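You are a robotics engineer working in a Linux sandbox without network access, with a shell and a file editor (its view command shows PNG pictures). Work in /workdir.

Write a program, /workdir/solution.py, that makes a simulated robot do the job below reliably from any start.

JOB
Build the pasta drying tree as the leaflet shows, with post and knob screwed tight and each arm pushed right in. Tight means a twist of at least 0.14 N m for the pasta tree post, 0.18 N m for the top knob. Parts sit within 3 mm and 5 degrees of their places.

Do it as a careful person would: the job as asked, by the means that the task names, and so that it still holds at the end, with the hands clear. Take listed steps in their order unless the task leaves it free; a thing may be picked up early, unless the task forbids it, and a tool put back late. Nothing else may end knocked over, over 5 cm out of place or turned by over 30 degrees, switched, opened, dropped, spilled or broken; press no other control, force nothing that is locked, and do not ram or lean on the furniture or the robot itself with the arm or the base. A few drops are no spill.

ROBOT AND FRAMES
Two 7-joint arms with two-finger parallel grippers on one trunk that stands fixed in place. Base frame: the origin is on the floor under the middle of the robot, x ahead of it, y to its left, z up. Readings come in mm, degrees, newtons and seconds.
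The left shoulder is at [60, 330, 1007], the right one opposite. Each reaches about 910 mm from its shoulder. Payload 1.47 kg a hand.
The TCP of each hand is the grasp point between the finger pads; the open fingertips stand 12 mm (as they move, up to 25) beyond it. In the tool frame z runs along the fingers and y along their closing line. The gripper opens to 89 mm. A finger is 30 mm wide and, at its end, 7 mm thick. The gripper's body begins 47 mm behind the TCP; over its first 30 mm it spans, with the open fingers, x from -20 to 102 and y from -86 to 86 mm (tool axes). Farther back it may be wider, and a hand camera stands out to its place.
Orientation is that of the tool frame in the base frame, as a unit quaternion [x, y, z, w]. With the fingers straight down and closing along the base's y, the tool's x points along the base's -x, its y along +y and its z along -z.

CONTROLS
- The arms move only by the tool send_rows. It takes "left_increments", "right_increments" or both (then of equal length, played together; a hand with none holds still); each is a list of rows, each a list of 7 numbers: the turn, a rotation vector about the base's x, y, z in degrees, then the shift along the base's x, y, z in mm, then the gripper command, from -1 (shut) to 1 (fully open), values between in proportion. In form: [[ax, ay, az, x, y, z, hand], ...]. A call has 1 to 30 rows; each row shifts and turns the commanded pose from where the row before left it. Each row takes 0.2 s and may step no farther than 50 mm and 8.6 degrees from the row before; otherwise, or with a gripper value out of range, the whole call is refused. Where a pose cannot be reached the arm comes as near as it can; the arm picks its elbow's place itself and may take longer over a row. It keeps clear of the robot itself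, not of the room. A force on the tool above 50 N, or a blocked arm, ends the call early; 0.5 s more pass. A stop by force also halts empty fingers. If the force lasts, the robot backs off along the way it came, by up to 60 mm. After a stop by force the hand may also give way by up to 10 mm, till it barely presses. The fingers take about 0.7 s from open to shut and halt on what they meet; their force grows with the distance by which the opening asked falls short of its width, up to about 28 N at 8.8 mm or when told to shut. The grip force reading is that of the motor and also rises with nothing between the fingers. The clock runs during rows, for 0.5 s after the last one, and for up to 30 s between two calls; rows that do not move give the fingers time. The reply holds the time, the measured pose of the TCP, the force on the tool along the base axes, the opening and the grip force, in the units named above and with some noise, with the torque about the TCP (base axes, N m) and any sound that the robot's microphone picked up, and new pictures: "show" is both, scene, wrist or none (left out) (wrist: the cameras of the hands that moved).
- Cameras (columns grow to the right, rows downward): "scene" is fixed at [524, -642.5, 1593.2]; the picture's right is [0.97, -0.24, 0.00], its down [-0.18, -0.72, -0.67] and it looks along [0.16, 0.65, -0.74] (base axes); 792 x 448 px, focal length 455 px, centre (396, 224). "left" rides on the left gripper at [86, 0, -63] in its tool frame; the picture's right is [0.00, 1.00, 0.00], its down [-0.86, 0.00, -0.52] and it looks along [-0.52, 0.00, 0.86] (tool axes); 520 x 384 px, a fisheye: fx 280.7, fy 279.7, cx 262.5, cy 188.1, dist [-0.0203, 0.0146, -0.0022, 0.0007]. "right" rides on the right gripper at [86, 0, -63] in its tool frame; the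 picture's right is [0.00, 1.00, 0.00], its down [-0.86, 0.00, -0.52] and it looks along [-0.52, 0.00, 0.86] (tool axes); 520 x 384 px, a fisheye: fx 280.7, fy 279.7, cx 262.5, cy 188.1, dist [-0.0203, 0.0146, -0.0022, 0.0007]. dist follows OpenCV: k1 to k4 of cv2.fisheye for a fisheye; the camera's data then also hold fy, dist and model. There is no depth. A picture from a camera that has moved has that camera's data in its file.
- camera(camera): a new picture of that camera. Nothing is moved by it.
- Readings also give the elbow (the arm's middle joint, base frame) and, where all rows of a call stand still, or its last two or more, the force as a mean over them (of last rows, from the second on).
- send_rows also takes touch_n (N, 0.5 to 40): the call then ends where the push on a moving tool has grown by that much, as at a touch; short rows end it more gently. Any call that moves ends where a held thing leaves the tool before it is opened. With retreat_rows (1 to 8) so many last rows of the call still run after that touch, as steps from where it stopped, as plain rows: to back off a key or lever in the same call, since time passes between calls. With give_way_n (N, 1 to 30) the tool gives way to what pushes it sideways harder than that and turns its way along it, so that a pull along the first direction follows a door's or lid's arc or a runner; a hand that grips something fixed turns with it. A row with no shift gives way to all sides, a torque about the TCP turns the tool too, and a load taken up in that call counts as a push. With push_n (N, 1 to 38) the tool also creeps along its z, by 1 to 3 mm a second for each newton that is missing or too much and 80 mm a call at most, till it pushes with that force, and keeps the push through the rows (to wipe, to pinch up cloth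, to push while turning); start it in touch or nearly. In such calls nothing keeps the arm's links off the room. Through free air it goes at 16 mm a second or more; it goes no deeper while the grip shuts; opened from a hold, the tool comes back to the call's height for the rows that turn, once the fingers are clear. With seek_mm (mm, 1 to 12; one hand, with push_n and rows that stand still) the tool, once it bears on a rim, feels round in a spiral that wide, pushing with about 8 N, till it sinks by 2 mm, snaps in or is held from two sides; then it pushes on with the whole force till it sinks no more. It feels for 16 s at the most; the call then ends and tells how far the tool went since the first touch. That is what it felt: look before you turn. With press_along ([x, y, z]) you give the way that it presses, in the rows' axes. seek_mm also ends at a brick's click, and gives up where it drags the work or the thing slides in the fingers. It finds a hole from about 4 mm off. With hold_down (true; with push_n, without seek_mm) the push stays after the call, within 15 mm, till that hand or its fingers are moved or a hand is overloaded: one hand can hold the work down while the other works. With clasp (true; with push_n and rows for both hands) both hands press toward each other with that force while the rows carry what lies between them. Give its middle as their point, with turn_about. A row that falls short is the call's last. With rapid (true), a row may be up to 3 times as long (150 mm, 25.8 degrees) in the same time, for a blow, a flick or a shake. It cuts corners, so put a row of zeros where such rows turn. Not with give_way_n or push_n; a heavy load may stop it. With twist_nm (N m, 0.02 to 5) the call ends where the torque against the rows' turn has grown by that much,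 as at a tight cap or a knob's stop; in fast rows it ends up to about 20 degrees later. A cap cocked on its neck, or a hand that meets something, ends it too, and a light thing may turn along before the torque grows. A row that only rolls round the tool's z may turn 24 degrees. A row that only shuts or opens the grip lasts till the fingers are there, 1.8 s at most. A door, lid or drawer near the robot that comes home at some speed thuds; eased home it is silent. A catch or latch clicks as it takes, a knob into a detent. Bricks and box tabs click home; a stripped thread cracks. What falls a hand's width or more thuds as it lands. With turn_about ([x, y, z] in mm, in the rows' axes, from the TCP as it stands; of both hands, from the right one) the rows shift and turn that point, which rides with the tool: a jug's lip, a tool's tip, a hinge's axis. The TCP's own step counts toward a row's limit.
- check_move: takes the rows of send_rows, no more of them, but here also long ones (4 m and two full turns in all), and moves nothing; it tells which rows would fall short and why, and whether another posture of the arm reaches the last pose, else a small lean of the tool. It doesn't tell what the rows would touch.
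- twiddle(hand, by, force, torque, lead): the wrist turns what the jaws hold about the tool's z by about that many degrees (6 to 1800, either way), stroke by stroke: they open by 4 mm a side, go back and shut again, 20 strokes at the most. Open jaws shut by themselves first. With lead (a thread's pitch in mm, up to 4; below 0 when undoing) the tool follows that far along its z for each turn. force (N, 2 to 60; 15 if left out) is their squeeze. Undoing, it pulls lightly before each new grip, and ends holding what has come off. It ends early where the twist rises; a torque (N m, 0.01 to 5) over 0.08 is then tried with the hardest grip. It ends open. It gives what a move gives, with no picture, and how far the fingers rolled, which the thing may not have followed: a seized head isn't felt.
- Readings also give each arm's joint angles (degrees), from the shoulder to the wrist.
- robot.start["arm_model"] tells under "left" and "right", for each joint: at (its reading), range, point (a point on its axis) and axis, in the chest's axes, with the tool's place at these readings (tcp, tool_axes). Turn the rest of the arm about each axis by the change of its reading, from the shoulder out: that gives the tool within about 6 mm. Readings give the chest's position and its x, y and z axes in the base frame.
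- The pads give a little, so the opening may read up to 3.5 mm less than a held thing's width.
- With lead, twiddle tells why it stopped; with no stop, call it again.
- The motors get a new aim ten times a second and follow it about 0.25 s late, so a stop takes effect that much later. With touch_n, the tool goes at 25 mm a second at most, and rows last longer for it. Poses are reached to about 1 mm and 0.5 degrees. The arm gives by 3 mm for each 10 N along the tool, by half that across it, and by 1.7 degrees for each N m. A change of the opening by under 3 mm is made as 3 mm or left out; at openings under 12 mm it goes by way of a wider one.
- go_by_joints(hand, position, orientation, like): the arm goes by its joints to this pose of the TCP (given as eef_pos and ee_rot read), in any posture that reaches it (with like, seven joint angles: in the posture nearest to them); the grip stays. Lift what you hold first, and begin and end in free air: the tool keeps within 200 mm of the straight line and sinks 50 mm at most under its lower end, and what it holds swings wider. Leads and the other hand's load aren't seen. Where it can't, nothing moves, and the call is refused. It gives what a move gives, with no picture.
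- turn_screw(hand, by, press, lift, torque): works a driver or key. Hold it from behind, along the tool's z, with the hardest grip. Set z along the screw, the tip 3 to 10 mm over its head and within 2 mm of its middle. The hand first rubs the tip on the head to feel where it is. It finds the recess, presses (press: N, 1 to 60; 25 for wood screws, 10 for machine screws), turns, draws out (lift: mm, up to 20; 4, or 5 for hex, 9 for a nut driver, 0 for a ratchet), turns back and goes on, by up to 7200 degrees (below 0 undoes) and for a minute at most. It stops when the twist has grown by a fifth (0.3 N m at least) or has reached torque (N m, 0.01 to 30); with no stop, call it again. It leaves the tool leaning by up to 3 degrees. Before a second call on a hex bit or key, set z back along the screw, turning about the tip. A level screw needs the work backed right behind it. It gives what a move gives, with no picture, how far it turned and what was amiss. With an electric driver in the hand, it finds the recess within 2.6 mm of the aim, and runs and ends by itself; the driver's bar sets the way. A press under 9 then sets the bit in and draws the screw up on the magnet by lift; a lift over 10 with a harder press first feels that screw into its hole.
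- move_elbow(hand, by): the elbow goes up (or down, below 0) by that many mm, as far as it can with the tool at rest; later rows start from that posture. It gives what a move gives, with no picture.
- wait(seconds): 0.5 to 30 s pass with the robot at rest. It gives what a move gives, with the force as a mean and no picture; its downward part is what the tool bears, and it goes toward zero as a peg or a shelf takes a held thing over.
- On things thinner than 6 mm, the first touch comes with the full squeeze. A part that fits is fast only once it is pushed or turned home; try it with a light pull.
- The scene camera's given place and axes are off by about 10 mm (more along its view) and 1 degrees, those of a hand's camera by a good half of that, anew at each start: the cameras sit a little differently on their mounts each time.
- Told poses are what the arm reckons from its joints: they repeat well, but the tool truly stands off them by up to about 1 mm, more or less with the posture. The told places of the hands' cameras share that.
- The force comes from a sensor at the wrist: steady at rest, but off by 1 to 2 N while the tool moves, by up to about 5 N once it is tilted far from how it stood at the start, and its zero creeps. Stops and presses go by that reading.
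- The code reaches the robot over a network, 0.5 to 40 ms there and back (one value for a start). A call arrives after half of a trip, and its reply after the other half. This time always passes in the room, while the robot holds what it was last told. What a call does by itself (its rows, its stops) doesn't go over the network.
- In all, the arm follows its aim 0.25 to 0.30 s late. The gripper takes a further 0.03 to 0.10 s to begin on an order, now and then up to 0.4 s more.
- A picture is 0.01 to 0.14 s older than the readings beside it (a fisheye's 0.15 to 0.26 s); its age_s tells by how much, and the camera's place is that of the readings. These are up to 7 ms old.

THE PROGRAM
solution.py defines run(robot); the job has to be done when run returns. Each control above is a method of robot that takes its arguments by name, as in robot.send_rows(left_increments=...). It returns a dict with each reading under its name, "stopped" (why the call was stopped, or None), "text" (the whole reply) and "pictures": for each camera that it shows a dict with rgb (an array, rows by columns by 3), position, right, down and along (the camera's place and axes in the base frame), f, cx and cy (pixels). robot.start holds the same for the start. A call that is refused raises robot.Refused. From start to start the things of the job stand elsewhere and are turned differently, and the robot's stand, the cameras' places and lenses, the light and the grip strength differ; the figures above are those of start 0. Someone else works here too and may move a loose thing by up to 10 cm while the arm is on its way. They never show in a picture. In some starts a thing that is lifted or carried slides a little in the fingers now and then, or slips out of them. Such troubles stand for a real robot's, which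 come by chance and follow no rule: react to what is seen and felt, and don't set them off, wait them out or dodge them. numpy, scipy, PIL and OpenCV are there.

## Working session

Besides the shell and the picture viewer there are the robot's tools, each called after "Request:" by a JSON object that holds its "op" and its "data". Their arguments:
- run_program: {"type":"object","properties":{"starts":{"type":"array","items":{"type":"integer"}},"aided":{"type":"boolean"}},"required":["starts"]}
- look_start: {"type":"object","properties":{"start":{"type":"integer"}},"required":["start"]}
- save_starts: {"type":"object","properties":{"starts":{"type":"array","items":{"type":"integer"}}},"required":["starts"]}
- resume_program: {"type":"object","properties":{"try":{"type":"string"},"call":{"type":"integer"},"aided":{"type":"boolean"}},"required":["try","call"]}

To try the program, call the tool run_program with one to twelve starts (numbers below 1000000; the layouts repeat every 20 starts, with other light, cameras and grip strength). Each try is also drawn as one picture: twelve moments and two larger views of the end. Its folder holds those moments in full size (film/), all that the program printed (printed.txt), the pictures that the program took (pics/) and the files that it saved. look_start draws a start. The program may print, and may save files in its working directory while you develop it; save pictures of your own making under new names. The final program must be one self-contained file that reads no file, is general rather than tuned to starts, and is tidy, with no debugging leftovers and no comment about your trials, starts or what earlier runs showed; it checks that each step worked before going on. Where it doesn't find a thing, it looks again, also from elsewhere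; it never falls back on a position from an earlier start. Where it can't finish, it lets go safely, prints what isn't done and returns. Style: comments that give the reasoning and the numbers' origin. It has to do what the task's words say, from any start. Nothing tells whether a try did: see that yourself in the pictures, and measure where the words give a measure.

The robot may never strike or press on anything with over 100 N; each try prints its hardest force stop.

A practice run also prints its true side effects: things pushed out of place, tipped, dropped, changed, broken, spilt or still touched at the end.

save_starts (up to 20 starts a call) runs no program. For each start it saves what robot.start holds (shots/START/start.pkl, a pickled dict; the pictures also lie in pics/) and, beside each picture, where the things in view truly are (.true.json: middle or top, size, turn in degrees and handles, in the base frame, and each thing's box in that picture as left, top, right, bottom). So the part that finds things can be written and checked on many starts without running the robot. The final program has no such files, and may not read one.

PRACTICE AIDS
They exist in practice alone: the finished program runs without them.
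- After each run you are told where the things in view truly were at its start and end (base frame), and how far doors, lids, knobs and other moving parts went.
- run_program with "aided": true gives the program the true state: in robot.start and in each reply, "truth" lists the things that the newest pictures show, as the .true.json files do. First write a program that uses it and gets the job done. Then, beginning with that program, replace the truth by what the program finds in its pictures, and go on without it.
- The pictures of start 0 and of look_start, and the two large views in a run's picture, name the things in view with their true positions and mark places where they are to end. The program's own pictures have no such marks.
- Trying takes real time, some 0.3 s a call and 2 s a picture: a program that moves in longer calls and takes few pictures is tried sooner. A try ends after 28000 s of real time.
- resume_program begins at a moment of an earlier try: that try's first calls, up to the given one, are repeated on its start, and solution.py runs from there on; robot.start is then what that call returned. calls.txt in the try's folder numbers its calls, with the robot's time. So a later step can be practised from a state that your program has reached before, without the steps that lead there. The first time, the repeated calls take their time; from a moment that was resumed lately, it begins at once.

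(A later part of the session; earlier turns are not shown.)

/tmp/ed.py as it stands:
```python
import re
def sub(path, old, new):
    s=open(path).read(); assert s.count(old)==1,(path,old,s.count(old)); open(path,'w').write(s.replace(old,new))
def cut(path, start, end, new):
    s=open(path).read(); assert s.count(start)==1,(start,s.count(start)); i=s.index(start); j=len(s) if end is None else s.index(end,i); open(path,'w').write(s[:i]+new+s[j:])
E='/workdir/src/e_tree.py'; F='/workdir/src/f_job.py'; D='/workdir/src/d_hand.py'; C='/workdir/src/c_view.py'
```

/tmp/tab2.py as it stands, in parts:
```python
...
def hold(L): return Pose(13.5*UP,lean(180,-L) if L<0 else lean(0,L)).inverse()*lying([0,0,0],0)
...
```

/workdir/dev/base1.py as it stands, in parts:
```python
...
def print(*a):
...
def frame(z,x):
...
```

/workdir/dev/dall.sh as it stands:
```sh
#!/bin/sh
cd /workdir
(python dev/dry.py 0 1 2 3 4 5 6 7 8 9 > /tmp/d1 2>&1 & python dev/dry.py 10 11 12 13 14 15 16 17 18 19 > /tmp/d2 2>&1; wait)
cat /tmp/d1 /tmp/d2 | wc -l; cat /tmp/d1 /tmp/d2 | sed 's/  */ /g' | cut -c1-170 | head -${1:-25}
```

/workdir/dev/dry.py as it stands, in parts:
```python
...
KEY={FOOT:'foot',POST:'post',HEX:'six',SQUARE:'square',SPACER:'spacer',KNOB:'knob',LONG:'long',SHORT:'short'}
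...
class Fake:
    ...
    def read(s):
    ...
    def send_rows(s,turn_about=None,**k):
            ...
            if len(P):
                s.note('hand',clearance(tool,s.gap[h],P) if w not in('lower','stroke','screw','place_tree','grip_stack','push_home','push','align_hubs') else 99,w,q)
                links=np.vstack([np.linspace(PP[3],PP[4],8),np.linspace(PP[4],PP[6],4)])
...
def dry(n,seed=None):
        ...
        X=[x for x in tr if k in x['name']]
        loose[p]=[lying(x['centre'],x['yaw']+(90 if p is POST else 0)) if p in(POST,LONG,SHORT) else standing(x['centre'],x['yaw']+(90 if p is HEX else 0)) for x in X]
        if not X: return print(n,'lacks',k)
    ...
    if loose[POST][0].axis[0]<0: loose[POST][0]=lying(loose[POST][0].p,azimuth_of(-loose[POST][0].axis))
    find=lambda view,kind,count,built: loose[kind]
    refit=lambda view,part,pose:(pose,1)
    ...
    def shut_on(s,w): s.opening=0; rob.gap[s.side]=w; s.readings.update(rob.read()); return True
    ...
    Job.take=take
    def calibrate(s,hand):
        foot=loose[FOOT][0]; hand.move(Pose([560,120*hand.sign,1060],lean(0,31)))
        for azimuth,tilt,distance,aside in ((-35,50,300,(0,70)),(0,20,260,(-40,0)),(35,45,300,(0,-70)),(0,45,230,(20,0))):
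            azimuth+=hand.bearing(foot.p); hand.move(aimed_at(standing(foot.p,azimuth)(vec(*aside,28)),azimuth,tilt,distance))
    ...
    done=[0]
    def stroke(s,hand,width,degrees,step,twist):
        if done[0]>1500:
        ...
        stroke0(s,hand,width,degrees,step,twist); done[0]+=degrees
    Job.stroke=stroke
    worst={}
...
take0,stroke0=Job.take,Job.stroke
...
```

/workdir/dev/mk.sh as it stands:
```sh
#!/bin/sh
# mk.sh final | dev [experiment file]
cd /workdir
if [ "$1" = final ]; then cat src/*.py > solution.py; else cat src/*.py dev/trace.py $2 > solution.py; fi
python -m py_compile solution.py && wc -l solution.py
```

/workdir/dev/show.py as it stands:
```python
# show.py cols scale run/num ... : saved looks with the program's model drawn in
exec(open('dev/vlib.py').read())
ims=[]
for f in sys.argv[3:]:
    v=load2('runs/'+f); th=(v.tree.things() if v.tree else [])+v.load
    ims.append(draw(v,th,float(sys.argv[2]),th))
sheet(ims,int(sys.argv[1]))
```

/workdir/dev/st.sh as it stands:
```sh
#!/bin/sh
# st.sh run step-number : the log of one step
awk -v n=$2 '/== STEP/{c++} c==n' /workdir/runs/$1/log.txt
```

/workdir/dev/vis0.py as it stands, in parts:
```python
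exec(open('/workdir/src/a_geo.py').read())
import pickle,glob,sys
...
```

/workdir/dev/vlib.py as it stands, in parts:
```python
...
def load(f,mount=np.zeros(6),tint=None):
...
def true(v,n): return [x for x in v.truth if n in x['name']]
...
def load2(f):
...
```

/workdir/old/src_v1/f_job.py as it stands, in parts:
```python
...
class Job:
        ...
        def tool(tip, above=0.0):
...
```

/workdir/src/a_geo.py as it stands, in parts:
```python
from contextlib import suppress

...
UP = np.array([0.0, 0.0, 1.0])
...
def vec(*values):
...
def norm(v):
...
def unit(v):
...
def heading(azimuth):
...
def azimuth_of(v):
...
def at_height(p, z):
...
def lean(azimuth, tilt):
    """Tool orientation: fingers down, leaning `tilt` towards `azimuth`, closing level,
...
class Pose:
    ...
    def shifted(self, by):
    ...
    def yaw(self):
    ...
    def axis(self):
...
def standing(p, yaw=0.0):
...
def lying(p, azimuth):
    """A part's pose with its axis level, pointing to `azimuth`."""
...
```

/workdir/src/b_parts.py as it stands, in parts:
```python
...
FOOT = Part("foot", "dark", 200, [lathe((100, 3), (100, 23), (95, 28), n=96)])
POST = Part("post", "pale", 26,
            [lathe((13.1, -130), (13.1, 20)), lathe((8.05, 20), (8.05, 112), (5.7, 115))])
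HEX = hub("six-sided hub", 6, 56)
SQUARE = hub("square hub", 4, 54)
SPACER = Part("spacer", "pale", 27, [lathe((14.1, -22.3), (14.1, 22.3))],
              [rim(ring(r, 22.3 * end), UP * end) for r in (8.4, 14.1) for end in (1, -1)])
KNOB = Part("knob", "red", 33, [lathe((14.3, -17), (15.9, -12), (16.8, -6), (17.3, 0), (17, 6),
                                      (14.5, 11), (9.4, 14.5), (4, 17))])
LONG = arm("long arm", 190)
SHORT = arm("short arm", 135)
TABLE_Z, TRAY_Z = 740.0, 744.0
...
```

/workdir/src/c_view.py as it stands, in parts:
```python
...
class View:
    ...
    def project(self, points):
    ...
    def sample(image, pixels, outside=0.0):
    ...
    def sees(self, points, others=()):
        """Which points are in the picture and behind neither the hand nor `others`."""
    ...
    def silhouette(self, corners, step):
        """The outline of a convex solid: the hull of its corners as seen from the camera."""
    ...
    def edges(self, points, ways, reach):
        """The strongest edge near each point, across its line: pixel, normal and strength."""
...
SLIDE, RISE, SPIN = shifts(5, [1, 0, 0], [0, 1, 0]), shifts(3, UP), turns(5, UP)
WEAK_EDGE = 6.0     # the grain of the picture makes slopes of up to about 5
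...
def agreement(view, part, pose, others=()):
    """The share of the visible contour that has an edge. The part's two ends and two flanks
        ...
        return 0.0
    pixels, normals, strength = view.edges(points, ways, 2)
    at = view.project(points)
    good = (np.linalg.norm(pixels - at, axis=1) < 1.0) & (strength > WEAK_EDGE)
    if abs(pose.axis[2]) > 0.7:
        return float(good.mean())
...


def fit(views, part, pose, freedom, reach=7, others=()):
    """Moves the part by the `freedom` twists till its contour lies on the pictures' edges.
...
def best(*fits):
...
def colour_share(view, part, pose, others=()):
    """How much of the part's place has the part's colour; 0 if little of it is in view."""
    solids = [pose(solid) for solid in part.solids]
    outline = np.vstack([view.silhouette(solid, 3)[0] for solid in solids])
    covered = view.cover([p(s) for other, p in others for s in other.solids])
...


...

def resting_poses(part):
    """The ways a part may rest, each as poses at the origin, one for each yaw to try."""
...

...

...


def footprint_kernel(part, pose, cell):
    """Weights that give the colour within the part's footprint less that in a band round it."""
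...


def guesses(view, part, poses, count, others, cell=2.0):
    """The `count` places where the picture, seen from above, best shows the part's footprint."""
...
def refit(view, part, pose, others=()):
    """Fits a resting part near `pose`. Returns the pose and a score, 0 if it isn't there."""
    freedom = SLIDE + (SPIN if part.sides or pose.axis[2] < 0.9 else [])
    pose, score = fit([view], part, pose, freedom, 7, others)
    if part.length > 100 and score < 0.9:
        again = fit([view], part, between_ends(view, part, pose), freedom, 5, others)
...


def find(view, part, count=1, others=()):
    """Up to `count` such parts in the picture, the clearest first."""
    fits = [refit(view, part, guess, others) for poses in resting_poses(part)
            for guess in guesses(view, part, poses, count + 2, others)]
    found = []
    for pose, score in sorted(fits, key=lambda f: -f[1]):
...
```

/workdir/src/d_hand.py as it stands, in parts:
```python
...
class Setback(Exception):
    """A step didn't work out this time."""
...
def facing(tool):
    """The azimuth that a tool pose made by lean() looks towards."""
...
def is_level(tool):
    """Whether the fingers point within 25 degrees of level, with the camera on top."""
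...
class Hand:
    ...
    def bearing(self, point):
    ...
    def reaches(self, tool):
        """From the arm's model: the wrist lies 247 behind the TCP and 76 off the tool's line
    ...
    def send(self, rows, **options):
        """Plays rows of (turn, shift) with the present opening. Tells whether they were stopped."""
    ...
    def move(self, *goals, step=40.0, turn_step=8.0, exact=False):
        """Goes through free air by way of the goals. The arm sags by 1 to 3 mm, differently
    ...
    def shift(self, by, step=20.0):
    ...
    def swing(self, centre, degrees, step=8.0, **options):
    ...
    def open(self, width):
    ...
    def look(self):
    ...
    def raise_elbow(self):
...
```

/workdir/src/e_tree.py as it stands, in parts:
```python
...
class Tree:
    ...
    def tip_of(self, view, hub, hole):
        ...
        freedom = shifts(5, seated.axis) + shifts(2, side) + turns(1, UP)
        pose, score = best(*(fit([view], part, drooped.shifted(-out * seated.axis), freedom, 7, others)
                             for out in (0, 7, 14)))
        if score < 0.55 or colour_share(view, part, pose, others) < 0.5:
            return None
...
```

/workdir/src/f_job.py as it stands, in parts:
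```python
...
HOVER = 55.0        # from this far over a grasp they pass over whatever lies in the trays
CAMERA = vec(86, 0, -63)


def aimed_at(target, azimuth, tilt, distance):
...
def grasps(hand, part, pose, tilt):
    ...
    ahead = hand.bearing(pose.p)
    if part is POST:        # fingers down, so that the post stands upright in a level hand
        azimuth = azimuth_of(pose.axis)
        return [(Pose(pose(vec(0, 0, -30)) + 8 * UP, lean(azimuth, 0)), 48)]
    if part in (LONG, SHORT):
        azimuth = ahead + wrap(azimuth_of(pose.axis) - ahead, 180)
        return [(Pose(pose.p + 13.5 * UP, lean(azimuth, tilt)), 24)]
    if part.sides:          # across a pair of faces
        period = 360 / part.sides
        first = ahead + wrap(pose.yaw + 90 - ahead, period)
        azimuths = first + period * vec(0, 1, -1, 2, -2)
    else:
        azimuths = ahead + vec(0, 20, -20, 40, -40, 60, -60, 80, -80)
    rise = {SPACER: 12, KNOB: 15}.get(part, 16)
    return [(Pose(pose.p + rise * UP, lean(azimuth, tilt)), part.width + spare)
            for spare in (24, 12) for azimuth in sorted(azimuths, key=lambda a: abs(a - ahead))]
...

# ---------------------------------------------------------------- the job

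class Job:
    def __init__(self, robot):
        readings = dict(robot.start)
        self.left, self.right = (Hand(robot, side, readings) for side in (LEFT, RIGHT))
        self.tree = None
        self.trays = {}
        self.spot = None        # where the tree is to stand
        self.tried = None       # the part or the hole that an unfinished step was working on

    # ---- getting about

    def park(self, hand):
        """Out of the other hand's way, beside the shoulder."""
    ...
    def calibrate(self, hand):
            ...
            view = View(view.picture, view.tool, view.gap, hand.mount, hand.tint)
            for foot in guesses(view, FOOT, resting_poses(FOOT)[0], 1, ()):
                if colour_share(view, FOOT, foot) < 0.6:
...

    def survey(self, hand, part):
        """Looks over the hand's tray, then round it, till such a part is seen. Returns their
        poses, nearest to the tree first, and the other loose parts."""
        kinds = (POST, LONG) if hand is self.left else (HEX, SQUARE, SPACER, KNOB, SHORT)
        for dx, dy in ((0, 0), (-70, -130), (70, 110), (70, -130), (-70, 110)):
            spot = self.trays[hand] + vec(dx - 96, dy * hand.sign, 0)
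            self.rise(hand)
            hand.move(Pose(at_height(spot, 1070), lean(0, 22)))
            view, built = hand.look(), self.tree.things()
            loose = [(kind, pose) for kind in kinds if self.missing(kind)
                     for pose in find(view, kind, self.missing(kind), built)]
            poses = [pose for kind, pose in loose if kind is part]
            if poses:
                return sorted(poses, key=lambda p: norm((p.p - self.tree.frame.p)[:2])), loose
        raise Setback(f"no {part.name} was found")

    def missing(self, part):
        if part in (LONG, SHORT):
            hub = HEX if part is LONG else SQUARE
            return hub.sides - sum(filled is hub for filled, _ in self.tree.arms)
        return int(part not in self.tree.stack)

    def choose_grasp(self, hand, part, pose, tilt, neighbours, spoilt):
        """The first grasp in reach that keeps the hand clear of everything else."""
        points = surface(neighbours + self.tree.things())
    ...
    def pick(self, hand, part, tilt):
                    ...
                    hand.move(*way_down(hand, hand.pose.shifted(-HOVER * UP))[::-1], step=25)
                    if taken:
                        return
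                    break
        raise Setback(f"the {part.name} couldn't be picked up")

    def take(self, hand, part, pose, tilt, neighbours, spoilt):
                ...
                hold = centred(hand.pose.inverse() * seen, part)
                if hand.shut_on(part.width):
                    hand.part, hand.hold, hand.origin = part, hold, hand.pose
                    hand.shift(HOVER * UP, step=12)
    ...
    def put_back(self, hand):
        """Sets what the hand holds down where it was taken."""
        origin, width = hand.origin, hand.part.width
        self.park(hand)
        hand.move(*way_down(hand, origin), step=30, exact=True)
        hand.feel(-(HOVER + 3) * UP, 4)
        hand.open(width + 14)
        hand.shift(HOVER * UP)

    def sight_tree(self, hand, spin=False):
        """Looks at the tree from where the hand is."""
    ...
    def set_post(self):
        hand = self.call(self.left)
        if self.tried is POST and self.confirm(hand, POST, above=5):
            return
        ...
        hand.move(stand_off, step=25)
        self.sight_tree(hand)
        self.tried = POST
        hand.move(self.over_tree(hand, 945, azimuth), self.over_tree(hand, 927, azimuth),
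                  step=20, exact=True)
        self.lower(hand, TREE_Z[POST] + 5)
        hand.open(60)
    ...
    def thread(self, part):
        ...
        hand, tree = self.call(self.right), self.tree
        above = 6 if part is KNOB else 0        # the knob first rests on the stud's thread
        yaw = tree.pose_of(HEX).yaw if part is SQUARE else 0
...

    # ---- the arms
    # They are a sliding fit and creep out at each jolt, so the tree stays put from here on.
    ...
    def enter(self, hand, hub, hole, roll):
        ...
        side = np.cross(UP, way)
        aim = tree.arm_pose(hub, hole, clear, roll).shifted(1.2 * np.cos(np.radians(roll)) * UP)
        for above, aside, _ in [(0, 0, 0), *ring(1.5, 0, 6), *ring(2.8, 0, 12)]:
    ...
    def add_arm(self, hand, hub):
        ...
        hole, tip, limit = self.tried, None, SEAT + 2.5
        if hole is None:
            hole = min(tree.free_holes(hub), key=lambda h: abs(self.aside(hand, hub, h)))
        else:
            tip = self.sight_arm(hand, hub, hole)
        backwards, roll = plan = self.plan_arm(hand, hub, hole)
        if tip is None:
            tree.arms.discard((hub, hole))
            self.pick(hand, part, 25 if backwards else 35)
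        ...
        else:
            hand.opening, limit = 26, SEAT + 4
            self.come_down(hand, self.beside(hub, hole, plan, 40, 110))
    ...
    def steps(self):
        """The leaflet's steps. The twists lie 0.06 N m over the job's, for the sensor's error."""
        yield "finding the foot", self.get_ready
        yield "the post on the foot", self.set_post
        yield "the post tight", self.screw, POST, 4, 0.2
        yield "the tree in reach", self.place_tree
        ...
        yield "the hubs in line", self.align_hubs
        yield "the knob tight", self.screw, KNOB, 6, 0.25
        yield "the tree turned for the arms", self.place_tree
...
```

```bash
cd /workdir && for r in 2 3; do dev/st.sh 033_start$r 10 | grep -vE "screw.move|inspect|rise|height|locate|LOOK" | tail -27 | sed 's/ J .* STOP.*/ STOP/; s/ J .*//; s/six- .*squa/squa/; s/spac.*post/post/' | cut -c1-130; echo; done
```

```text
   stroke. l t1098 [ 641.4   40.5 1047.3] az-86.7 F [ 0.6 -0.4  1. ] Tz0.00 g32.9
   stroke.open l t1099 [ 641.5   40.7 1047.9] az-86.6 F [0.  0.  0.3] Tz-0.02 g46.8
   stroke.shut_on l t1106 [ 641.4   40.3 1047.1] az33.3 F [0.1 0.  0.4] Tz0.02 g33.6
   stroke. l t1107 [ 641.2   40.4 1047.1] az33.3 F [0.1 0.  3.9] Tz0.00 g33.6
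   stroke.<genexpr> l t1109 [ 641.2   40.4 1046.9] az-6.6 F [-0.2  0.3  4.2] Tz0.01 g33.6
   stroke.<genexpr> l t1110 [ 641.5   40.7 1046.8] az-46.6 F [-0.1  0.1  3. ] Tz-0.01 g33.6
   stroke.<genexpr> l t1112 [ 641.7   40.8 1046.7] az-86.3 F [-0.5  0.6  3.1] Tz0.08 g33.6
   stroke. l t1113 [ 641.7   40.8 1046.7] az-86.3 F [0.  0.2 0.1] Tz0.02 g33.6
   stroke.open l t1115 [ 641.9   40.8 1047. ] az-86.9 F [ 0.4 -0.3  0.4] Tz-0.04 g46.4
   stroke.shut_on l t1120 [ 642.    40.6 1047. ] az33.5 F [0.1 0.1 0.4] Tz0.00 g34.0
   stroke. l t1121 [ 641.9   40.7 1047. ] az33.5 F [-0.3  0.3  4.2] Tz0.01 g34.0
   stroke.<genexpr> l t1122 [ 641.9   40.7 1047. ] az30.5 F [0.2 0.  1. ] Tz-0.08 g34.0 STOP
   stroke. l t1123 [ 641.9   40.7 1047. ] az30.5 F [ 0.4 -0.3 -4.7] Tz-0.05 g34.0
   stroke.open l t1124 [ 642.1   40.7 1047.1] az30.5 F [ 0.2 -0.2  0.2] Tz0.00 g46.8
   TRUE foot [641  40 761] y-83 t0; squa [ 642   40 1002] y-90 t0; post [641  40 898] y-95 t0; top  [ 641   40 1032] y-62 t0;
   stroke.shut_on l t1133 [ 641.7   40.5 1047.4] az-27.0 F [ 0.2 -0.3  0.2] Tz0.02 g32.4
   stroke. l t1133 [ 641.7   40.4 1047.4] az-27.0 F [-0.5  0.2  4. ] Tz0.02 g32.4
   stroke.<genexpr> l t1140 [ 641.7   40.5 1047.2] az-45.3 F [-0.4  0.   0.8] Tz-0.08 g32.4 STOP
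   stroke. l t1141 [ 641.7   40.6 1047.3] az-45.2 F [ 0.4 -0.6 -5.2] Tz-0.08 g32.4
   stroke.open l t1142 [ 641.8   40.5 1047.5] az-45.2 F [ 0.1 -0.2  0.3] Tz-0.02 g46.8
   stroke.shut_on l t1147 [ 641.7   40.5 1046.8] az-26.8 F [-2.2  0.8  0.2] Tz-0.03 g34.0
   stroke. l t1148 [ 641.6   40.5 1046.8] az-26.7 F [-1.   0.5  3.7] Tz-0.03 g34.0
   stroke.<genexpr> l t1149 [ 641.5   40.6 1046.8] az-27.4 F [0.1 0.3 0.6] Tz-0.22 g34.0 STOP
   stroke. l t1149 [ 641.5   40.6 1046.8] az-27.3 F [ 0.3 -0.1 -4.7] Tz-0.16 g34.0
   stroke.open l t1151 [ 641.7   40.5 1047.1] az-27.3 F [ 0.2 -0.2  0. ] Tz-0.01 g46.8
   TRUE foot [641  40 761] y-83 t0; squa [ 642   40 1002] y-97 t0; post [641  40 898] y-101 t0; top  [ 641   40 1032] y-81 t0;
   TRUE foot [641  40 761] y-83 t0; squa [ 642   40 1002] y-97 t0; post [641  40 898] y-101 t0; top  [ 641   40 1032] y-81 t0;

   stroke.<genexpr> l t1545 [ 641.5   40.  1046.7] az-52.1 F [1.7 0.1 0.3] Tz-0.04 g33.3 STOP
   stroke. l t1545 [ 641.5   39.9 1046.8] az-52.1 F [ 1.7  0.1 -5.1] Tz-0.01 g33.3
   stroke.open l t1547 [ 641.7   39.8 1046.9] az-52.0 F [ 1.2  0.5 -0.5] Tz-0.03 g46.4
   stroke.shut_on l t1553 [ 641.7   39.9 1047.2] az-26.3 F [ 1.1  0.6 -0.5] Tz-0.02 g33.9
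   stroke. l t1554 [ 641.7   39.9 1047.2] az-26.3 F [0.8 0.9 3.3] Tz-0.03 g33.9
   stroke.<genexpr> l t1559 [ 642.1   39.2 1046.4] az-44.8 F [ 1.8  0.8 -0.1] Tz-0.24 g32.3 STOP
   stroke. l t1559 [ 642.1   39.2 1046.4] az-44.7 F [ 1.9  0.4 -5.2] Tz-0.17 g32.3
   stroke.open l t1561 [ 642.4   39.1 1046.6] az-44.7 F [ 1.1  0.7 -0.5] Tz-0.03 g46.7
   stroke.shut_on l t1564 [ 641.5   40.  1046.7] az-26.6 F [ 0.8  0.3 -0.3] Tz-0.02 g33.9
   stroke. l t1565 [ 641.6   39.9 1046.7] az-26.6 F [0.7 0.7 2.9] Tz-0.02 g33.9
   stroke.<genexpr> l t1571 [ 641.5   39.9 1045.4] az-45.0 F [1.6 0.  0.5] Tz-0.10 g32.3 STOP
   stroke. l t1572 [ 641.4   39.8 1045.4] az-44.8 F [ 1.9  0.2 -4.8] Tz-0.10 g32.3
   stroke.open l t1573 [ 641.6   39.7 1045.5] az-44.8 F [ 1.2  0.6 -0.3] Tz-0.03 g46.7
   stroke.shut_on l t1579 [ 641.5   40.  1046.9] az33.5 F [ 0.   1.2 -0.9] Tz-0.01 g33.3
   stroke. l t1579 [ 641.5   40.  1046.9] az33.5 F [0.2 1.2 2.5] Tz-0.02 g33.3
   stroke.<genexpr> l t1580 [ 641.1   40.1 1046.5] az24.9 F [ 0.4  1.3 -0.1] Tz-0.23 g32.3 STOP
   stroke. l t1581 [ 641.1   40.  1046.5] az24.9 F [ 0.6  1.3 -5.7] Tz-0.18 g32.3
   stroke.open l t1583 [ 641.3   40.  1046.7] az24.9 F [ 1.   1.2 -0.7] Tz-0.01 g46.7
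   TRUE foot [641  41 761] y20 t0; squa [ 641   41 1002] y-97 t0; post [641  41 898] y-102 t0; top  [ 641   41 1032] y-83 t0;
   stroke.shut_on l t1588 [ 641.4   39.9 1047.1] az-26.1 F [ 1.3  1.  -0.3] Tz-0.03 g33.9
   stroke. l t1589 [ 641.5   39.9 1047.1] az-26.1 F [1.2 1.4 3.1] Tz-0.03 g33.9
   stroke.<genexpr> l t1590 [ 641.4   40.  1047.1] az-27.1 F [1.2 0.6 0. ] Tz-0.14 g33.9 STOP
   stroke. l t1590 [ 641.4   40.1 1047.1] az-27.0 F [ 1.3  0.6 -5.3] Tz-0.11 g33.9
   stroke.open l t1592 [ 641.6   40.  1047.3] az-27.0 F [ 1.3  0.8 -0.4] Tz-0.03 g47.2
   TRUE foot [641  41 761] y20 t0; squa [ 641   41 1002] y-98 t0; post [641  41 898] y-103 t0; top  [ 641   41 1032] y-84 t0;
   TRUE foot [641  41 761] y20 t0; squa [ 641   41 1002] y-98 t0; post [641  41 898] y-103 t0; top  [ 641   41 1032] y-84 t0;
   TRUE foot [641  41 761] y20 t0; squa [ 641   41 1002] y-98 t0; post [641  41 898] y-103 t0; top  [ 641   41 1032] y-84 t0;
```

```bash
cd /workdir && for r in runs/017_* runs/032_* runs/033_*; do echo $r $(ls -lt --time-style=+%H:%M $r/*.pkl | awk '{print $6}' | sed -n '$p;1p' | tr '\n' ' ') $(wc -l < $r/calls.txt); done; dev/st.sh 033_start3 17 | tail -8 | cut -c1-220; tail -3 runs/033_start3/calls.txt
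```

```text
runs/017_start10 11:53 11:48 225
runs/017_start11 11:53 11:48 225
runs/017_start12 11:53 11:48 225
runs/017_start13 11:53 11:48 225
runs/017_start14 11:53 11:48 225
runs/017_start15 11:53 11:48 225
runs/017_start16 11:53 11:48 225
runs/017_start17 11:53 11:48 225
runs/017_start18 11:53 11:48 225
runs/017_start7 11:53 11:48 225
runs/017_start8 11:53 11:48 211
runs/017_start9 11:53 11:48 225
runs/032_start1 20:03 19:31 1146
runs/032_start5 19:53 19:31 724
runs/032_start6 19:57 19:31 922
runs/032_start8 19:58 19:31 965
runs/033_start2 21:00 20:16 1494
runs/033_start3 21:15 20:16 1967
   refit long arm s 0.96 moved [-0.3  0.   0. ] err [-0.3 -0.9  0. ]
   take.shut_on l t2101 [685.9 449.3 774.5] az-0.9 F [ 1.   2.4 -0.7] Tz-0.21 g9.6 J -28 38 18 117 5 -8 -24 
SETBACK the long arm slipped out of the fingers
   take.shift l t2103 [685.8 448.7 830.1] az-1.0 F [ 1.   2.5 -0.8] Tz-0.21 g0.0 J -30 30 19 118 6 -1 -22 STOP stopped in row 5 (left hand): the held thing left the tool; 
   back_off.open l t2104 [685.8 448.7 830.1] az-1.0 F [ 0.9  2.4 -1. ] Tz-0.20 g20.0 J -30 30 19 118 6 -1 -22 
   rise.move l t2106 [ 685.7  448.3 1084. ] az-1.0 F [ 0.9  2.2 -1.5] Tz-0.18 g20.0 J -32 7 21 103 8 35 -18 
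   park.move l t2108 [ 541.3  420.5 1085.5] az-0.1 F [ 0.9  2.1 -0.9] Tz-0.15 g20.0 J -32 -20 17 128 20 42 -26 
   posture [-32 -20  17 128  20  42 -26] [ -9 -20  -3 129   8  40 -17] [ 539.6  420.2 1085.2] dt 2.00 None
1965 2609.0 s send_rows
1966 2609.0 s camera
1967 2612.0 s send_rows
```

```bash
cd /workdir && cat > /tmp/e3.py <<'EOF'
exec(open('/tmp/ed.py').read())
# ---- vision
sub(C,'''    pixels, normals, strength = view.edges(points, ways, 2)
    at = view.project(points)
    good = (np.linalg.norm(pixels - at, axis=1) < 1.0) & (strength > WEAK_EDGE)
''','''    # An edge may be off by a pixel or, from close by, by the 0.6 mm that the shapes are good to.
    slack = np.maximum(1.0, 0.6 * view.focal[0] / np.linalg.norm(points - view.eye.p, axis=1))
    pixels, _, strength = view.edges(points, ways, 2)
    good = (np.linalg.norm(pixels - view.project(points), axis=1) < slack) & (strength > WEAK_EDGE)
''')
cut(C,'    solids = [pose(solid) for solid in part.solids]\n    outline','\n\ndef calibrate(','''    points = []
    for solid in map(pose, part.solids):
        middle, outline = solid.mean(0), view.silhouette(solid, 3)[0]
        points += [middle + share * (outline - middle) for share in (0.5, 0.7, 0.85)]
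    points = np.vstack(points)
    points += unit(view.eye.p - points) * part.width / 2        # out to the part's near side
    seen = view.sees(points, others)
    if seen.mean() < 0.3:
        return 0.0
    return float(view.sample(view.colours[part.colour], view.project(points[seen])).mean())
''')
cut(C,'def resting_poses(','def footprint_kernel','''def resting_poses(part, fallen=False):
    """How a part rests in its tray, or after a fall: poses at the origin, one for each yaw."""
    def on_side(step, height):
        period = 360 if part in (POST, KNOB) else 180
        return [lying([0, 0, TRAY_Z + height], a) for a in range(0, period, step)]

    if part is FOOT:
        return [standing([0, 0, TABLE_Z])]
    if part.length > 100:       # the racks hold the post's axis 22 above the tray, an arm's 17
        return on_side(3, part.width / 2 if fallen else 22 if part is POST else 17)
    if part.sides:
        z = (TABLE_Z if fallen else TRAY_Z) - part.low
        return [standing([0, 0, z], a) for a in range(0, 360 // part.sides, 10)]
    return on_side(15, part.width / 2) if fallen else [standing([0, 0, TRAY_Z - part.low])]


def is_astray(part, pose):
    """Whether the part has to be put right before it can be taken for the tree."""
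    if part in (LONG, SHORT):
        return pose.p[2] != TRAY_Z + 17
    return part in (SPACER, KNOB) and pose.axis[2] < 0.5


''')
sub(C,'''    pose, score = fit([view], part, pose, freedom, 7, others)
    if part.length > 100 and score < 0.9:''','''    if part.length > 100 and is_astray(part, pose):     # it may lie on a rack or on other arms
        freedom = freedom + RISE
    pose, score = fit([view], part, pose, freedom, 7, others)
    if part.length > 100 and score < 0.9:''')
sub(C,'''def find(view, part, count=1, others=()):''','''def find(view, part, count=1, others=(), fallen=False):''')
sub(C,'''    fits = [refit(view, part, guess, others) for poses in resting_poses(part)
            for guess in guesses(view, part, poses, count + 2, others)]
''','''    fits = [refit(view, part, guess, others)
            for guess in guesses(view, part, resting_poses(part, fallen), count + 2, others)]
''')
s=open(F).read().replace('resting_poses(FOOT)[0]','resting_poses(FOOT)'); open(F,'w').write(s)
sub(E,'''        pose, score = best(*(fit([view], part, drooped.shifted(-out * seated.axis), freedom, 7, others)
                             for out in (0, 7, 14)))
''','''        # A narrow search comes first: pale wood on the table has a weaker edge than much near it.
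        pose, score = fit([view], part, drooped, freedom, 3, others)
        for start in [drooped.shifted(-out * seated.axis) for out in (0, 7, 14) if score < 0.65]:
            pose, score = best((pose, score), fit([view], part, start, freedom, 7, others))
''')
# ---- grasps, strays
cut(F,'    if part is POST:        # fingers down','    if part.sides:          # across','''    if part is POST:        # fingers down, so that the post stands upright in a level hand
        place = pose(vec(0, 0, -30))
        return [(Pose(at_height(place, max(place[2] + 8, TRAY_Z + 27)), lean(azimuth_of(pose.axis), 0)), 48)]
    if part in (LONG, SHORT):
        azimuth = ahead + wrap(azimuth_of(pose.axis) - ahead, 180)
        if is_astray(part, pose):       # by the very tips of the fingers
            return [(Pose(at_height(pose.p, max(pose.p[2], TRAY_Z + 5) + 21.5), lean(azimuth, t)), 24) for t in (0,)]
        return [(Pose(pose.p + 13.5 * UP, lean(azimuth, tilt)), 24)]
    if is_astray(part, pose):
        # Along its axis with its top towards the robot, if it can be; else only to turn it round.
        off = wrap(azimuth_of(-pose.axis) - ahead, 180 if part is SPACER else 360)
        return [(Pose(at_height(pose.p, TRAY_Z + 31) - 10 * heading(ahead + a), lean(ahead + a, t)), 66)
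                for a in (off, wrap(off, 90)) for t in (STEEP, 45) if abs(a) < 60]
''')
sub(F,'''CAMERA = vec(86, 0, -63)
''','''CAMERA = vec(86, 0, -63)
STEEP = 58.0        # the most that the hand can lean at a part in a tray
''')
cut(F,'    def survey(','    def missing(','''    def survey(self, hand, part):
        """Looks over the hand's tray, then round it, till such a part is seen; then the same for
        one that has fallen. Returns their poses, nearest to the tree first, and all loose parts."""
        kinds = (POST, LONG) if hand is self.left else (HEX, SQUARE, SPACER, KNOB, SHORT)
        views, built = [], self.tree.things()

        def look_round():
            for dx, dy in ((0, 0), (-70, -130), (70, 110), (70, -130), (-70, 110)):
                spot = self.trays[hand] + vec(dx - 96, dy * hand.sign, 0)
                self.rise(hand)
                hand.move(Pose(at_height(spot, 1070), lean(0, 22)))
                views.append(hand.look())
                yield views[-1], False
            yield from ((view, True) for view in views)

        for view, fallen in look_round():
            loose = [(kind, pose) for kind in kinds if self.missing(kind)
                     for pose in find(view, kind, self.missing(kind), built, fallen and kind is part)]
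            poses = [pose for kind, pose in loose if kind is part]
            if poses:
                return sorted(poses, key=lambda p: norm((p.p - self.tree.frame.p)[:2])), loose
        raise Setback(f"no {part.name} was found")

''')
sub(F,'''                    if taken:
                        return
                    break
''','''                    if not is_astray(part, pose):
                        self.places[part] = pose
                        if taken:
                            return
                    elif taken:
                        self.put_right(hand)
                    break
''')
sub(F,'''        self.trays = {}
''','''        self.trays = {}
        self.places = {}        # where a part of each kind last rested properly
''')
sub(F,'''                if hand.shut_on(part.width):
                    hand.part, hand.hold, hand.origin''','''                if hand.shut_on(part.width) or is_astray(part, pose) and hand.gap > part.width:
                    hand.part, hand.hold, hand.origin''')
sub(F,'''        origin, width = hand.origin, hand.part.width
''','''        origin = hand.origin
''')
sub(F,'''        hand.open(width + 14)
        hand.shift(HOVER * UP)

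''','''        hand.open(hand.gap + 16)
        hand.move(*way_down(hand, origin)[::-1], step=25)

    def put_right(self, hand):
        """Lays a fallen arm into a free place of its rack. A lying spacer or knob goes to the
        six-sided hub's old place, where the hand can lean backwards: tipped up by 70 degrees,
        it settles on its end. If the grip doesn't allow that, it is laid down ready for it."""
        part, pose = hand.load[0]
        if part in (LONG, SHORT):
            if part in self.places:
                slot = self.places[part]
                azimuth = wrap(azimuth_of(slot.axis), 180)
                hand.origin = Pose(slot.p + 21.5 * UP, lean(azimuth, 0))
        else:
            spot = self.places[HEX].p
            ahead, tilt = hand.bearing(spot), np.degrees(np.arccos(-hand.origin.axis[2]))
            off = wrap(azimuth_of(-pose.axis) - facing(hand.pose), 180 if part is SPACER else 360)
            if abs(off) < 15 and tilt > STEEP - 3:
                R = lean(ahead, STEEP - 70)
                hand.origin = Pose(at_height(spot, TRAY_Z + part.length / 2) - R @ hand.hold.p, R)
            else:
                azimuth = ahead - np.clip(off, -60, 60)
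                hand.origin = Pose(at_height(spot, hand.origin.p[2]), lean(azimuth, tilt))
        self.put_back(hand)

''')
# ---- screwing
cut(F,'    def stroke(','    # ---- the arms','''    def stroke(self, hand, way, sweep):
        """Grips, turns clockwise and lets go. Tells whether it met the twist. Pressing down by
        3 mm, about 4 N, keeps the foot flat and in its place."""
        if not hand.shut_on(way.width):
            raise Setback("the fingers missed what they were to turn")
        hand.send([vec(0, 0, 0, 0, 0, -3)])
        # The sensor's zero shifts by up to 0.07 N m in 40 degrees, so each piece starts afresh.
        pieces = int(np.ceil(sweep / 40))
        met = any(hand.swing(self.tree.frame.p, -sweep / pieces, way.step, twist_nm=way.twist)
                  for _ in range(pieces))
        hand.send([vec(0, 0, 0, 0, 0, 3)])
        hand.open(way.width + 14)
        return met

    def turn_till_stiff(self, part, way):
        """Turns the post or the knob, stroke by stroke. Returns the hand, and whether the twist
        was met as often in a row as the way asks."""
        tree = self.tree

        def at(azimuth, above=0.0):
            return Pose(tree.point(way.z + above), lean(azimuth, tilt))

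        # The more upright the hand, the more of a stroke is left to its last joint, and the better
        # it keeps to the axis.
        options = []
        for tilt in way.tilts:
            for hand in (self.left, self.right):
                azimuths = hand.bearing(tree.frame.p) + np.arange(-way.sweep / 2, way.sweep / 2 + 1, 4)
                options.append(([a for a in azimuths if hand.reaches(at(a, 25))], hand, tilt))
        span, hand, tilt = max(options, key=lambda option: len(option[0]))
        if len(span) < 6:
            raise Setback(f"the {part.name} can't be reached")
        sweep, middle = np.ptp(span), np.mean(span)
        stand_off = at(middle, 45).shifted(-70 * heading(middle))
        self.call(hand)
        hand.opening = way.width + 24
        if is_level(stand_off):
            hand.take_posture(hand.level_rest)
        hand.move(stand_off)
        self.sight_tree(hand)
        hand.move(at(middle, 45), at(middle), step=20)
        met = 0
        for count in range(int(360 * (way.turns + 2) / sweep)):
            hand.move(at(span[-1]), exact=True)
            met = met + 1 if self.stroke(hand, way, sweep) else 0
            tree.add(part, above=PLAY[part] * (1 - count * sweep / 360 / way.turns) if not met and count * sweep < 360 * way.turns else 0)
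            if met == way.times:
                break
            if count % 3 == 0:
                hand.move(at(middle))
                hand.raise_elbow()
                self.sight_tree(hand, spin=True)
        hand.move(at(middle), at(middle, 45), stand_off, step=20)
        return hand, met == way.times

    def screw(self, part):
        quick, slow = SCREWING[part]
        self.turn_till_stiff(part, quick)
        self.tree.add(part)
        hand, tight = self.turn_till_stiff(part, slow)
        if not (tight and self.inspect(hand, part)):
            raise Setback(f"the {part.name} isn't tight and right down")

''')
sub(F,'''# ---------------------------------------------------------------- the job
''','''# ---------------------------------------------------------------- the job

# A way to screw: the grip's height and width, the hand's leans to choose from, a stroke's sweep
# and its step in a row (degrees), the turns expected, and the twist to be met so many times.
Way = namedtuple("Way", "z width tilts sweep step turns twist times")
UPRIGHT = (10, 15, 20, 25, 30, 35)
# Each part is run down quickly from above, then tightened slowly to 0.06 N m over the job's
# twist, for the sensor's error. The fingers slip on the post's thin part at about 0.2 N m, so
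# a level hand tightens it by its thick part.
SCREWING = {POST: (Way(1003, 16, UPRIGHT, 120, 8, 4, 0.12, 1), Way(885, 26, (75,), 40, 1, 0, 0.20, 2)),
            KNOB: (Way(1049, 33, UPRIGHT, 120, 8, 6, 0.13, 1), Way(1047, 33, UPRIGHT, 40, 1, 0, 0.25, 2))}
PLAY = {POST: 5, KNOB: 6}       # how far over their final height they rest before they are screwed

''')
sub('/workdir/src/a_geo.py','from contextlib import suppress','from collections import namedtuple\nfrom contextlib import suppress')
sub(F,'self.screw, POST, 4, 0.2','self.screw, POST')
sub(F,'self.screw, KNOB, 6, 0.25','self.screw, KNOB')
sub(F,'''"""The leaflet's steps. The twists lie 0.06 N m over the job's, for the sensor's error."""''','''"""The leaflet's steps."""''')
s=open(F).read().replace('above=5)','PLAY[POST])').replace('TREE_Z[POST] + 5)','TREE_Z[POST] + PLAY[POST])').replace("above = 6 if part is KNOB else 0        # the knob first rests on the stud's thread","above = PLAY.get(part, 0)"); open(F,'w').write(s)
# ---- arms
sub(F,'1.2 * np.cos(np.radians(roll)) * UP','(1.6 * np.cos(np.radians(roll)) - 1) * UP')
sub(F,'''        if hole is None:
            hole = min(tree.free_holes(hub), key=lambda h: abs(self.aside(hand, hub, h)))
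        else:
            tip = self.sight_arm(hand, hub, hole)
''','''        if hole is None:
            hole = min(tree.free_holes(hub), key=lambda h: abs(self.aside(hand, hub, h)))
        if self.tried is not None:
            tip = self.sight_arm(hand, hub, hole)
        elif self.missing(part) == hub.sides:       # so that this hand's own camera places the tree
            self.sight_arm(hand, hub, hole)
''')
sub(F,'''            self.sight_tree(hand)
            self.tried = hole
''','''            # This slanting view is good to 2 mm only, the one from above to 1.
            before = tree.frame
            self.sight_tree(hand)
            if norm(tree.frame.p - before.p) < 4:
                tree.frame = before
            self.tried = hole
''')
sub(F,'hand.opening, limit = 26, SEAT + 4','hand.opening, limit = 26, SEAT + 5')
R='/workdir/dev/dry.py'
cut(R,'    def stroke(s,hand,width','    Job.stroke=stroke','''    def stroke(s,hand,way,sweep):
        stroke0(s,hand,way,sweep); done[0]+=sweep
        if way.width==33 and way.step<2: s.tree.frame=standing(s.tree.frame.p+[2,2,0],s.tree.frame.yaw-4)
        return done[0]>1400
''')
sub(R,'find=lambda view,kind,count,built:','find=lambda view,kind,*a:')
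sub(R,"'stroke','screw',","'stroke','turn_till_stiff',")
sub(R,"lying(x['centre'],x['yaw']+(90 if p is POST else 0))","lying(at_height(x['centre'],766 if p is POST else 761),x['yaw']+(90 if p is POST else 0))")
EOF
python /tmp/e3.py && dev/mk.sh dev && dev/dall.sh 30
cat > dev/t3.py <<'EOF'
# regression of find / refit / height / tip on the saved looks
exec(open('/workdir/dev/vlib.py').read())
import collections
E=collections.defaultdict(list)
for run in sorted(sum([glob.glob('runs/'+p) for p in sys.argv[1:]],[])):
  for f in sorted(glob.glob(run+'/[0-9]*.pkl')):
    w=f[:-4].split('/')[-1][4:]
    if w not in('survey','take','inspect','sight_arm'): continue
    v=load2(f); t=v.tree
    if not v.truth: continue
    if w=='survey':
        for part in ((POST,LONG) if v.side=='left' else (HEX,SQUARE,SPACER,KNOB,SHORT)):
            X=[x for x in true(v,KEY[part]) if x['centre'][2]<800]
            if not X: continue
            Fd=find(v,part,len(X),t.things())
            if len(Fd)<len(X): print(f,part.name,len(Fd),len(X))
            for p in Fd:
                e=min(norm(p.p-x['centre']) for x in X); E['find '+part.name].append([e,refit(v,part,p)[1],colour_share(v,part,p,t.things())])
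    if w=='take':
        x=min([x for x in v.truth if any(k in x['name'] for k in KEY.values())],key=lambda x:norm((v.tool.p-x['centre'])[:2])); part=[p for p,k in KEY.items() if k in x['name']][0]; c=vec(*x['centre']); c[2]=resting_poses(part)[0].p[2]
        p0=lying(c,x['yaw']+90*(part is POST)) if part.length>100 else standing(c,x['yaw']+90*(part is HEX))
        if part is POST and p0.axis@heading(facing(v.tool))<0: p0=lying(c,x['yaw']-90)
        p,s=refit(v,part,p0.shifted(vec(1,1,0))); E['take '+part.name].append([norm(p.p-c),agreement(v,part,p),colour_share(v,part,p)])
        if not s: print(f,part.name,E['take '+part.name][-1])
    if w=='inspect':
        t.locate(v,spin=True); part=list(t.stack)[-1]; z=t.height_of(v,part); x=true(v,KEY[part])[0]
        if z is None: print(f,part.name,'no height',x['centre'])
        else: E['height '+part.name].append([abs(z-x['centre'][2]),1,colour_share(v,part,t.pose_of(part),t.besides(t.pose_of(part)))])
    if w=='sight_arm':
        t.locate(v,spin=True); nadir=v.eye.p
        for hub,hole in t.arms:
            if (hub is HEX)!=(v.side=='left'): continue
            a=t.arm_pose(hub,hole); tip=t.tip_of(v,hub,hole)
            x=min(true(v,KEY[ARM_OF[hub]]),key=lambda x:norm(a.p-x['centre'])); tt=norm((vec(*x['centre'])-true(v,KEY[hub])[0]['centre'])[:2])-ARM_OF[hub].length/2
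            near=min([h for g,h in t.arms if g is hub],key=lambda h:norm(t.arm_pose(hub,h).p-v.tool.p-80*heading(facing(v.tool))))==hole
            E['tip %s %s'%(hub.name,near)].append([abs(tip-tt) if tip else 9,tip is not None,0])
for k,a in sorted(E.items()): a=np.array(a,float); print(k,len(a),'err mean/max',a[:,0].mean().round(1),a[:,0].max().round(1),'score min/mean',a[:,1].min().round(2),a[:,1].mean().round(2),'colour min',a[:,2].min().round(2))
EOF
python dev/t3.py '03[23]_*' '023_*'
```

```text
1678 solution.py
6
5 finding the foot | sv 8 calibrate [ 62. 23. -45. 120. -76. -12. 88.]
7 the six-sided hub on the post | limit 2 take [ -19. 27. 24. 130. 144. 29. -173.] | speed -49 pick [-25. 18. 41. 132. 69. -0. -89.]
8 the post on the foot | limit 9 lower [ 17. 55. 5. 122. -1. -86. -4.]
10 the post on the foot | err -1 rise [ 41. 22. -31. 113. -97. -16. 97.] | sv 7 rise [ 41. 22. -31. 113. -97. -16. 97.]
11 the post on the foot | sv 8 rise [ 43. 22. -32. 112. -97. -17. 97.]
14 the post on the foot | sv 10 rise [ 17. 19. -3. 120. -68. -8. 62.]
runs/023_start1/049_take.pkl six-sided hub [0.8792794161323093, 0.32323232323232326, 0.9983861446380615]
runs/023_start1/050_take.pkl six-sided hub [0.9697922367959825, 0.32752613240418116, 0.9989172220230103]
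runs/023_start2/031_take.pkl six-sided hub [0.7951977282452406, 0.31683168316831684, 0.9967632293701172]
runs/023_start2/032_take.pkl six-sided hub [0.6912009081972706, 0.3174061433447099, 0.9969708919525146]
runs/023_start5/032_take.pkl six-sided hub [0.49993725228101465, 0.3282051282051282, 1.0]
runs/023_start5/033_take.pkl six-sided hub [0.2209689071827371, 0.3167259786476868, 0.9999704360961914]
runs/023_start5/036_take.pkl six-sided hub [0.25003277591102874, 0.32653061224489793, 1.0]
runs/023_start5/037_take.pkl six-sided hub [0.4561917138074784, 0.29642857142857143, 0.999993085861206]
runs/023_start5/040_take.pkl six-sided hub [0.23903913919784656, 0.2755102040816326, 0.9998967051506042]
runs/023_start5/041_take.pkl six-sided hub [0.3270272300765162, 0.3274021352313167, 0.9998643398284912]
runs/023_start5/044_take.pkl six-sided hub [0.8472205544773076, 0.3282051282051282, 1.0]
runs/023_start5/045_take.pkl six-sided hub [0.5082531794898344, 0.3357142857142857, 0.9999881386756897]
runs/023_start6/037_take.pkl six-sided hub [0.5096407883788517, 0.31527093596059114, 0.9918895959854126]
runs/023_start6/038_take.pkl six-sided hub [0.8166047229734872, 0.34576271186440677, 0.9875827431678772]
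runs/023_start6/045_inspect.pkl spacer no height [845.0, -266.0, 766.0]
runs/023_start6/046_inspect.pkl spacer no height [845.0, -266.0, 766.0]
runs/023_start6/047_inspect.pkl spacer no height [845.0, -266.0, 766.0]
runs/023_start6/049_inspect.pkl spacer no height [845.0, -266.0, 766.0]
runs/023_start6/050_inspect.pkl spacer no height [845.0, -266.0, 766.0]
runs/023_start6/051_inspect.pkl spacer no height [845.0, -266.0, 766.0]
runs/023_start6/053_inspect.pkl spacer no height [845.0, -266.0, 766.0]
runs/023_start6/054_inspect.pkl spacer no height [845.0, -266.0, 766.0]
runs/023_start6/055_inspect.pkl spacer no height [845.0, -266.0, 766.0]
runs/023_start6/057_inspect.pkl spacer no height [845.0, -266.0, 766.0]
runs/023_start6/058_inspect.pkl spacer no height [845.0, -266.0, 766.0]
runs/023_start6/059_inspect.pkl spacer no height [845.0, -266.0, 766.0]
runs/023_start6/061_inspect.pkl spacer no height [845.0, -266.0, 766.0]
runs/023_start6/062_inspect.pkl spacer no height [845.0, -266.0, 766.0]
runs/023_start6/063_inspect.pkl spacer no height [845.0, -266.0, 766.0]
runs/032_start1/045_take.pkl six-sided hub [0.8717296178509852, 0.3299492385786802, 0.9972209334373474]
runs/032_start1/046_take.pkl six-sided hub [0.8160160319079223, 0.3204225352112676, 0.9978540539741516]
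runs/032_start1/063_inspect.pkl knob no height [842.0, -270.0, 761.0]
runs/032_start1/064_inspect.pkl knob no height [842.0, -270.0, 761.0]
runs/032_start1/065_inspect.pkl knob no height [842.0, -270.0, 761.0]
runs/032_start5/028_take.pkl six-sided hub [0.44604745286808684, 0.3112244897959184, 0.9999931454658508]
runs/032_start5/029_take.pkl six-sided hub [0.04820479657201616, 0.32974910394265233, 1.0]
runs/032_start5/033_take.pkl spacer [1.4142135623730951, 0.0, 0.0]
runs/032_start6/043_take.pkl six-sided hub [0.9645204029743782, 0.32019704433497537, 0.9918860793113708]
runs/032_start6/044_take.pkl six-sided hub [0.8403730694341707, 0.3265993265993266, 0.9833568334579468]
runs/032_start8/029_take.pkl six-sided hub [0.26656979936903796, 0.319047619047619, 0.9950143694877625]
runs/032_start8/030_take.pkl six-sided hub [0.20965147331943076, 0.37065637065637064, 0.9919641017913818]
runs/033_start2/040_take.pkl six-sided hub [0.506735033199647, 0.33663366336633666, 0.9955081939697266]
runs/033_start2/041_take.pkl six-sided hub [0.5267170198465864, 0.3321917808219178, 0.9960107803344727]
runs/033_start3/049_take.pkl six-sided hub [0.4070362430438071, 0.22897196261682243, 1.0]
runs/033_start3/050_take.pkl six-sided hub [0.2736751799832264, 0.3187919463087248, 1.0]
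runs/033_start3/096_survey.pkl long arm 5 6
find knob 49 err mean/max 1.5 2.3 score min/mean 0.81 0.97 colour min 0.92
find long arm 179 err mean/max 0.8 1.9 score min/mean 0.88 0.97 colour min 0.9
find post 10 err mean/max 0.8 1.4 score min/mean 0.87 0.95 colour min 0.97
find short arm 239 err mean/max 0.9 2.1 score min/mean 0.76 0.98 colour min 0.88
find six-sided hub 13 err mean/max 0.7 1.3 score min/mean 0.92 0.98 colour min 1.0
find spacer 28 err mean/max 1.0 1.6 score min/mean 0.98 0.99 colour min 0.75
find square hub 36 err mean/max 1.1 1.5 score min/mean 0.91 0.97 colour min 0.99
height knob 26 err mean/max 1.1 1.9 score min/mean 1.0 1.0 colour min 0.93
height post 27 err mean/max 0.5 1.2 score min/mean 1.0 1.0 colour min 0.81
height six-sided hub 9 err mean/max 0.2 0.3 score min/mean 1.0 1.0 colour min 0.99
height spacer 8 err mean/max 0.5 1.2 score min/mean 1.0 1.0 colour min 0.83
height square hub 9 err mean/max 0.2 0.3 score min/mean 1.0 1.0 colour min 0.96
take knob 26 err mean/max 0.7 1.0 score min/mean 0.66 0.86 colour min 0.96
take long arm 62 err mean/max 0.7 1.4 score min/mean 0.94 0.99 colour min 0.97
take post 20 err mean/max 0.9 1.5 score min/mean 0.64 0.83 colour min 0.88
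take short arm 34 err mean/max 0.5 0.9 score min/mean 0.89 0.98 colour min 0.96
take six-sided hub 26 err mean/max 0.5 1.0 score min/mean 0.23 0.32 colour min 0.98
take spacer 19 err mean/max 0.7 1.4 score min/mean 0.0 0.9 colour min 0.0
take square hub 16 err mean/max 0.6 1.2 score min/mean 0.82 0.96 colour min 0.98
tip six-sided hub False 84 err mean/max 5.7 15.1 score min/mean 0.0 0.76 colour min 0.0
tip six-sided hub True 50 err mean/max 1.2 9.0 score min/mean 0.0 0.96 colour min 0.0
tip square hub False 28 err mean/max 4.3 9.0 score min/mean 0.0 0.82 colour min 0.0
tip square hub True 23 err mean/max 0.7 1.9 score min/mean 1.0 1.0 colour min 0.0
```

```bash
cd /workdir && for r in runs/03[23]_*; do awk '/STEP thread six/{f=1} f&&/shut_on/{print FILENAME,$0; exit}' $r/log.txt | sed 's/F \[.*\] Tz//'; done | cut -c6-150; python dev/show.py 3 1.2 032_start5/033 033_start3/096 033_start3/098; python dev/dry.py 7 v | awk '/six-sided hub on/{f=1} f' | head -14
```

```text
032_start1/log.txt    take.shut_on r t770 [ 646.6 -181.4  772.8] az0.3 -0.03 g56.0 J 71 71 -63 128 -16 -43 77 
032_start5/log.txt    take.shut_on r t463 [ 586.1 -175.8  773.3] az0.8 0.09 g55.9 J 10 25 9 130 -149 35 161 
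032_start6/log.txt    take.shut_on r t727 [ 651.  -265.7  774.3] az0.3 0.12 g55.9 J 29 46 -22 131 2 -49 19 
032_start8/log.txt    take.shut_on r t411 [ 586.1 -128.   772.9] az2.6 -0.04 g56.0 J 15 27 9 127 -143 35 157 
033_start2/log.txt    take.shut_on r t678 [ 594.6 -165.4  773.4] az0.1 -0.13 g55.9 J 16 26 5 128 -146 34 160 
033_start3/log.txt    take.shut_on r t987 [ 589.7 -177.2  773.1] az3.4 0.04 g56.0 J 13 25 5 129 -154 33 164 
== the six-sided hub on the post
      rise r [ 498.  -65. 1085.] [ 35. -19.  -3. 135.  -3.  25.   2.]
      park r [ 540. -420. 1085.] [ 16. -22. -26. 129.  -7.  40.  -6.]
      look_round r [ 585. -323. 1070.] [ -1.  -8.   2. 116.  -0.  50.   1.]
      take r [ 588. -231.  828.] [ -21.   18.   28.  132.  139.   24. -163.]
      take r [ 588. -231.  828.] [ -21.   18.   28.  132.  139.   24. -163.]
      take r [ 588. -231.  773.] [ -19.   27.   24.  130.  144.   29. -173.]
      take r [ 588. -231.  773.] [ -19.   27.   24.  130.  144.   29. -173.]
      take r [ 588. -231.  828.] [ -22.   18.   28.  132.  139.   24. -163.]
      pick r [ 588. -231. 1000.] [  4.  -2.   4. 121.  13.  42. -31.]
      rise r [ 588. -231. 1087.] [  4.  -5.   4. 109.  11.  55. -28.]
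      thread r [ 579.  -14. 1077.] [ 14.   1.  18. 112.  -2.  32.   3.]
      thread r [ 640.   21. 1067.] [ 23.  12.   6. 114. -25.  -2.  23.]
      lower r [640.  21. 947.] [ 48.  26. -23. 119. -24. -21.  29.]Traceback (most recent call last):
  File "/workdir/dev/dry.py", line 103, in <module>
    if n!='v': dry(int(n))
               ~~~^^^^^^^^
  File "/workdir/dev/dry.py", line 96, in dry
    try: job.tried=None; step(*a)
                         ~~~~^^^^
  File "<string>", line 1486, in add_arm
  File "<string>", line 1437, in push_home
  File "<string>", line 683, in move
  File "<string>", line 668, in send
  File "/workdir/dev/dry.py", line 53, in send_rows
    if VERB and rows[:,:6].any(): print('     ',w,h[0],x,q)
                                  ~~~~~^^^^^^^^^^^^^^^^^^^^
BrokenPipeError: [Errno 32] Broken pipe
```

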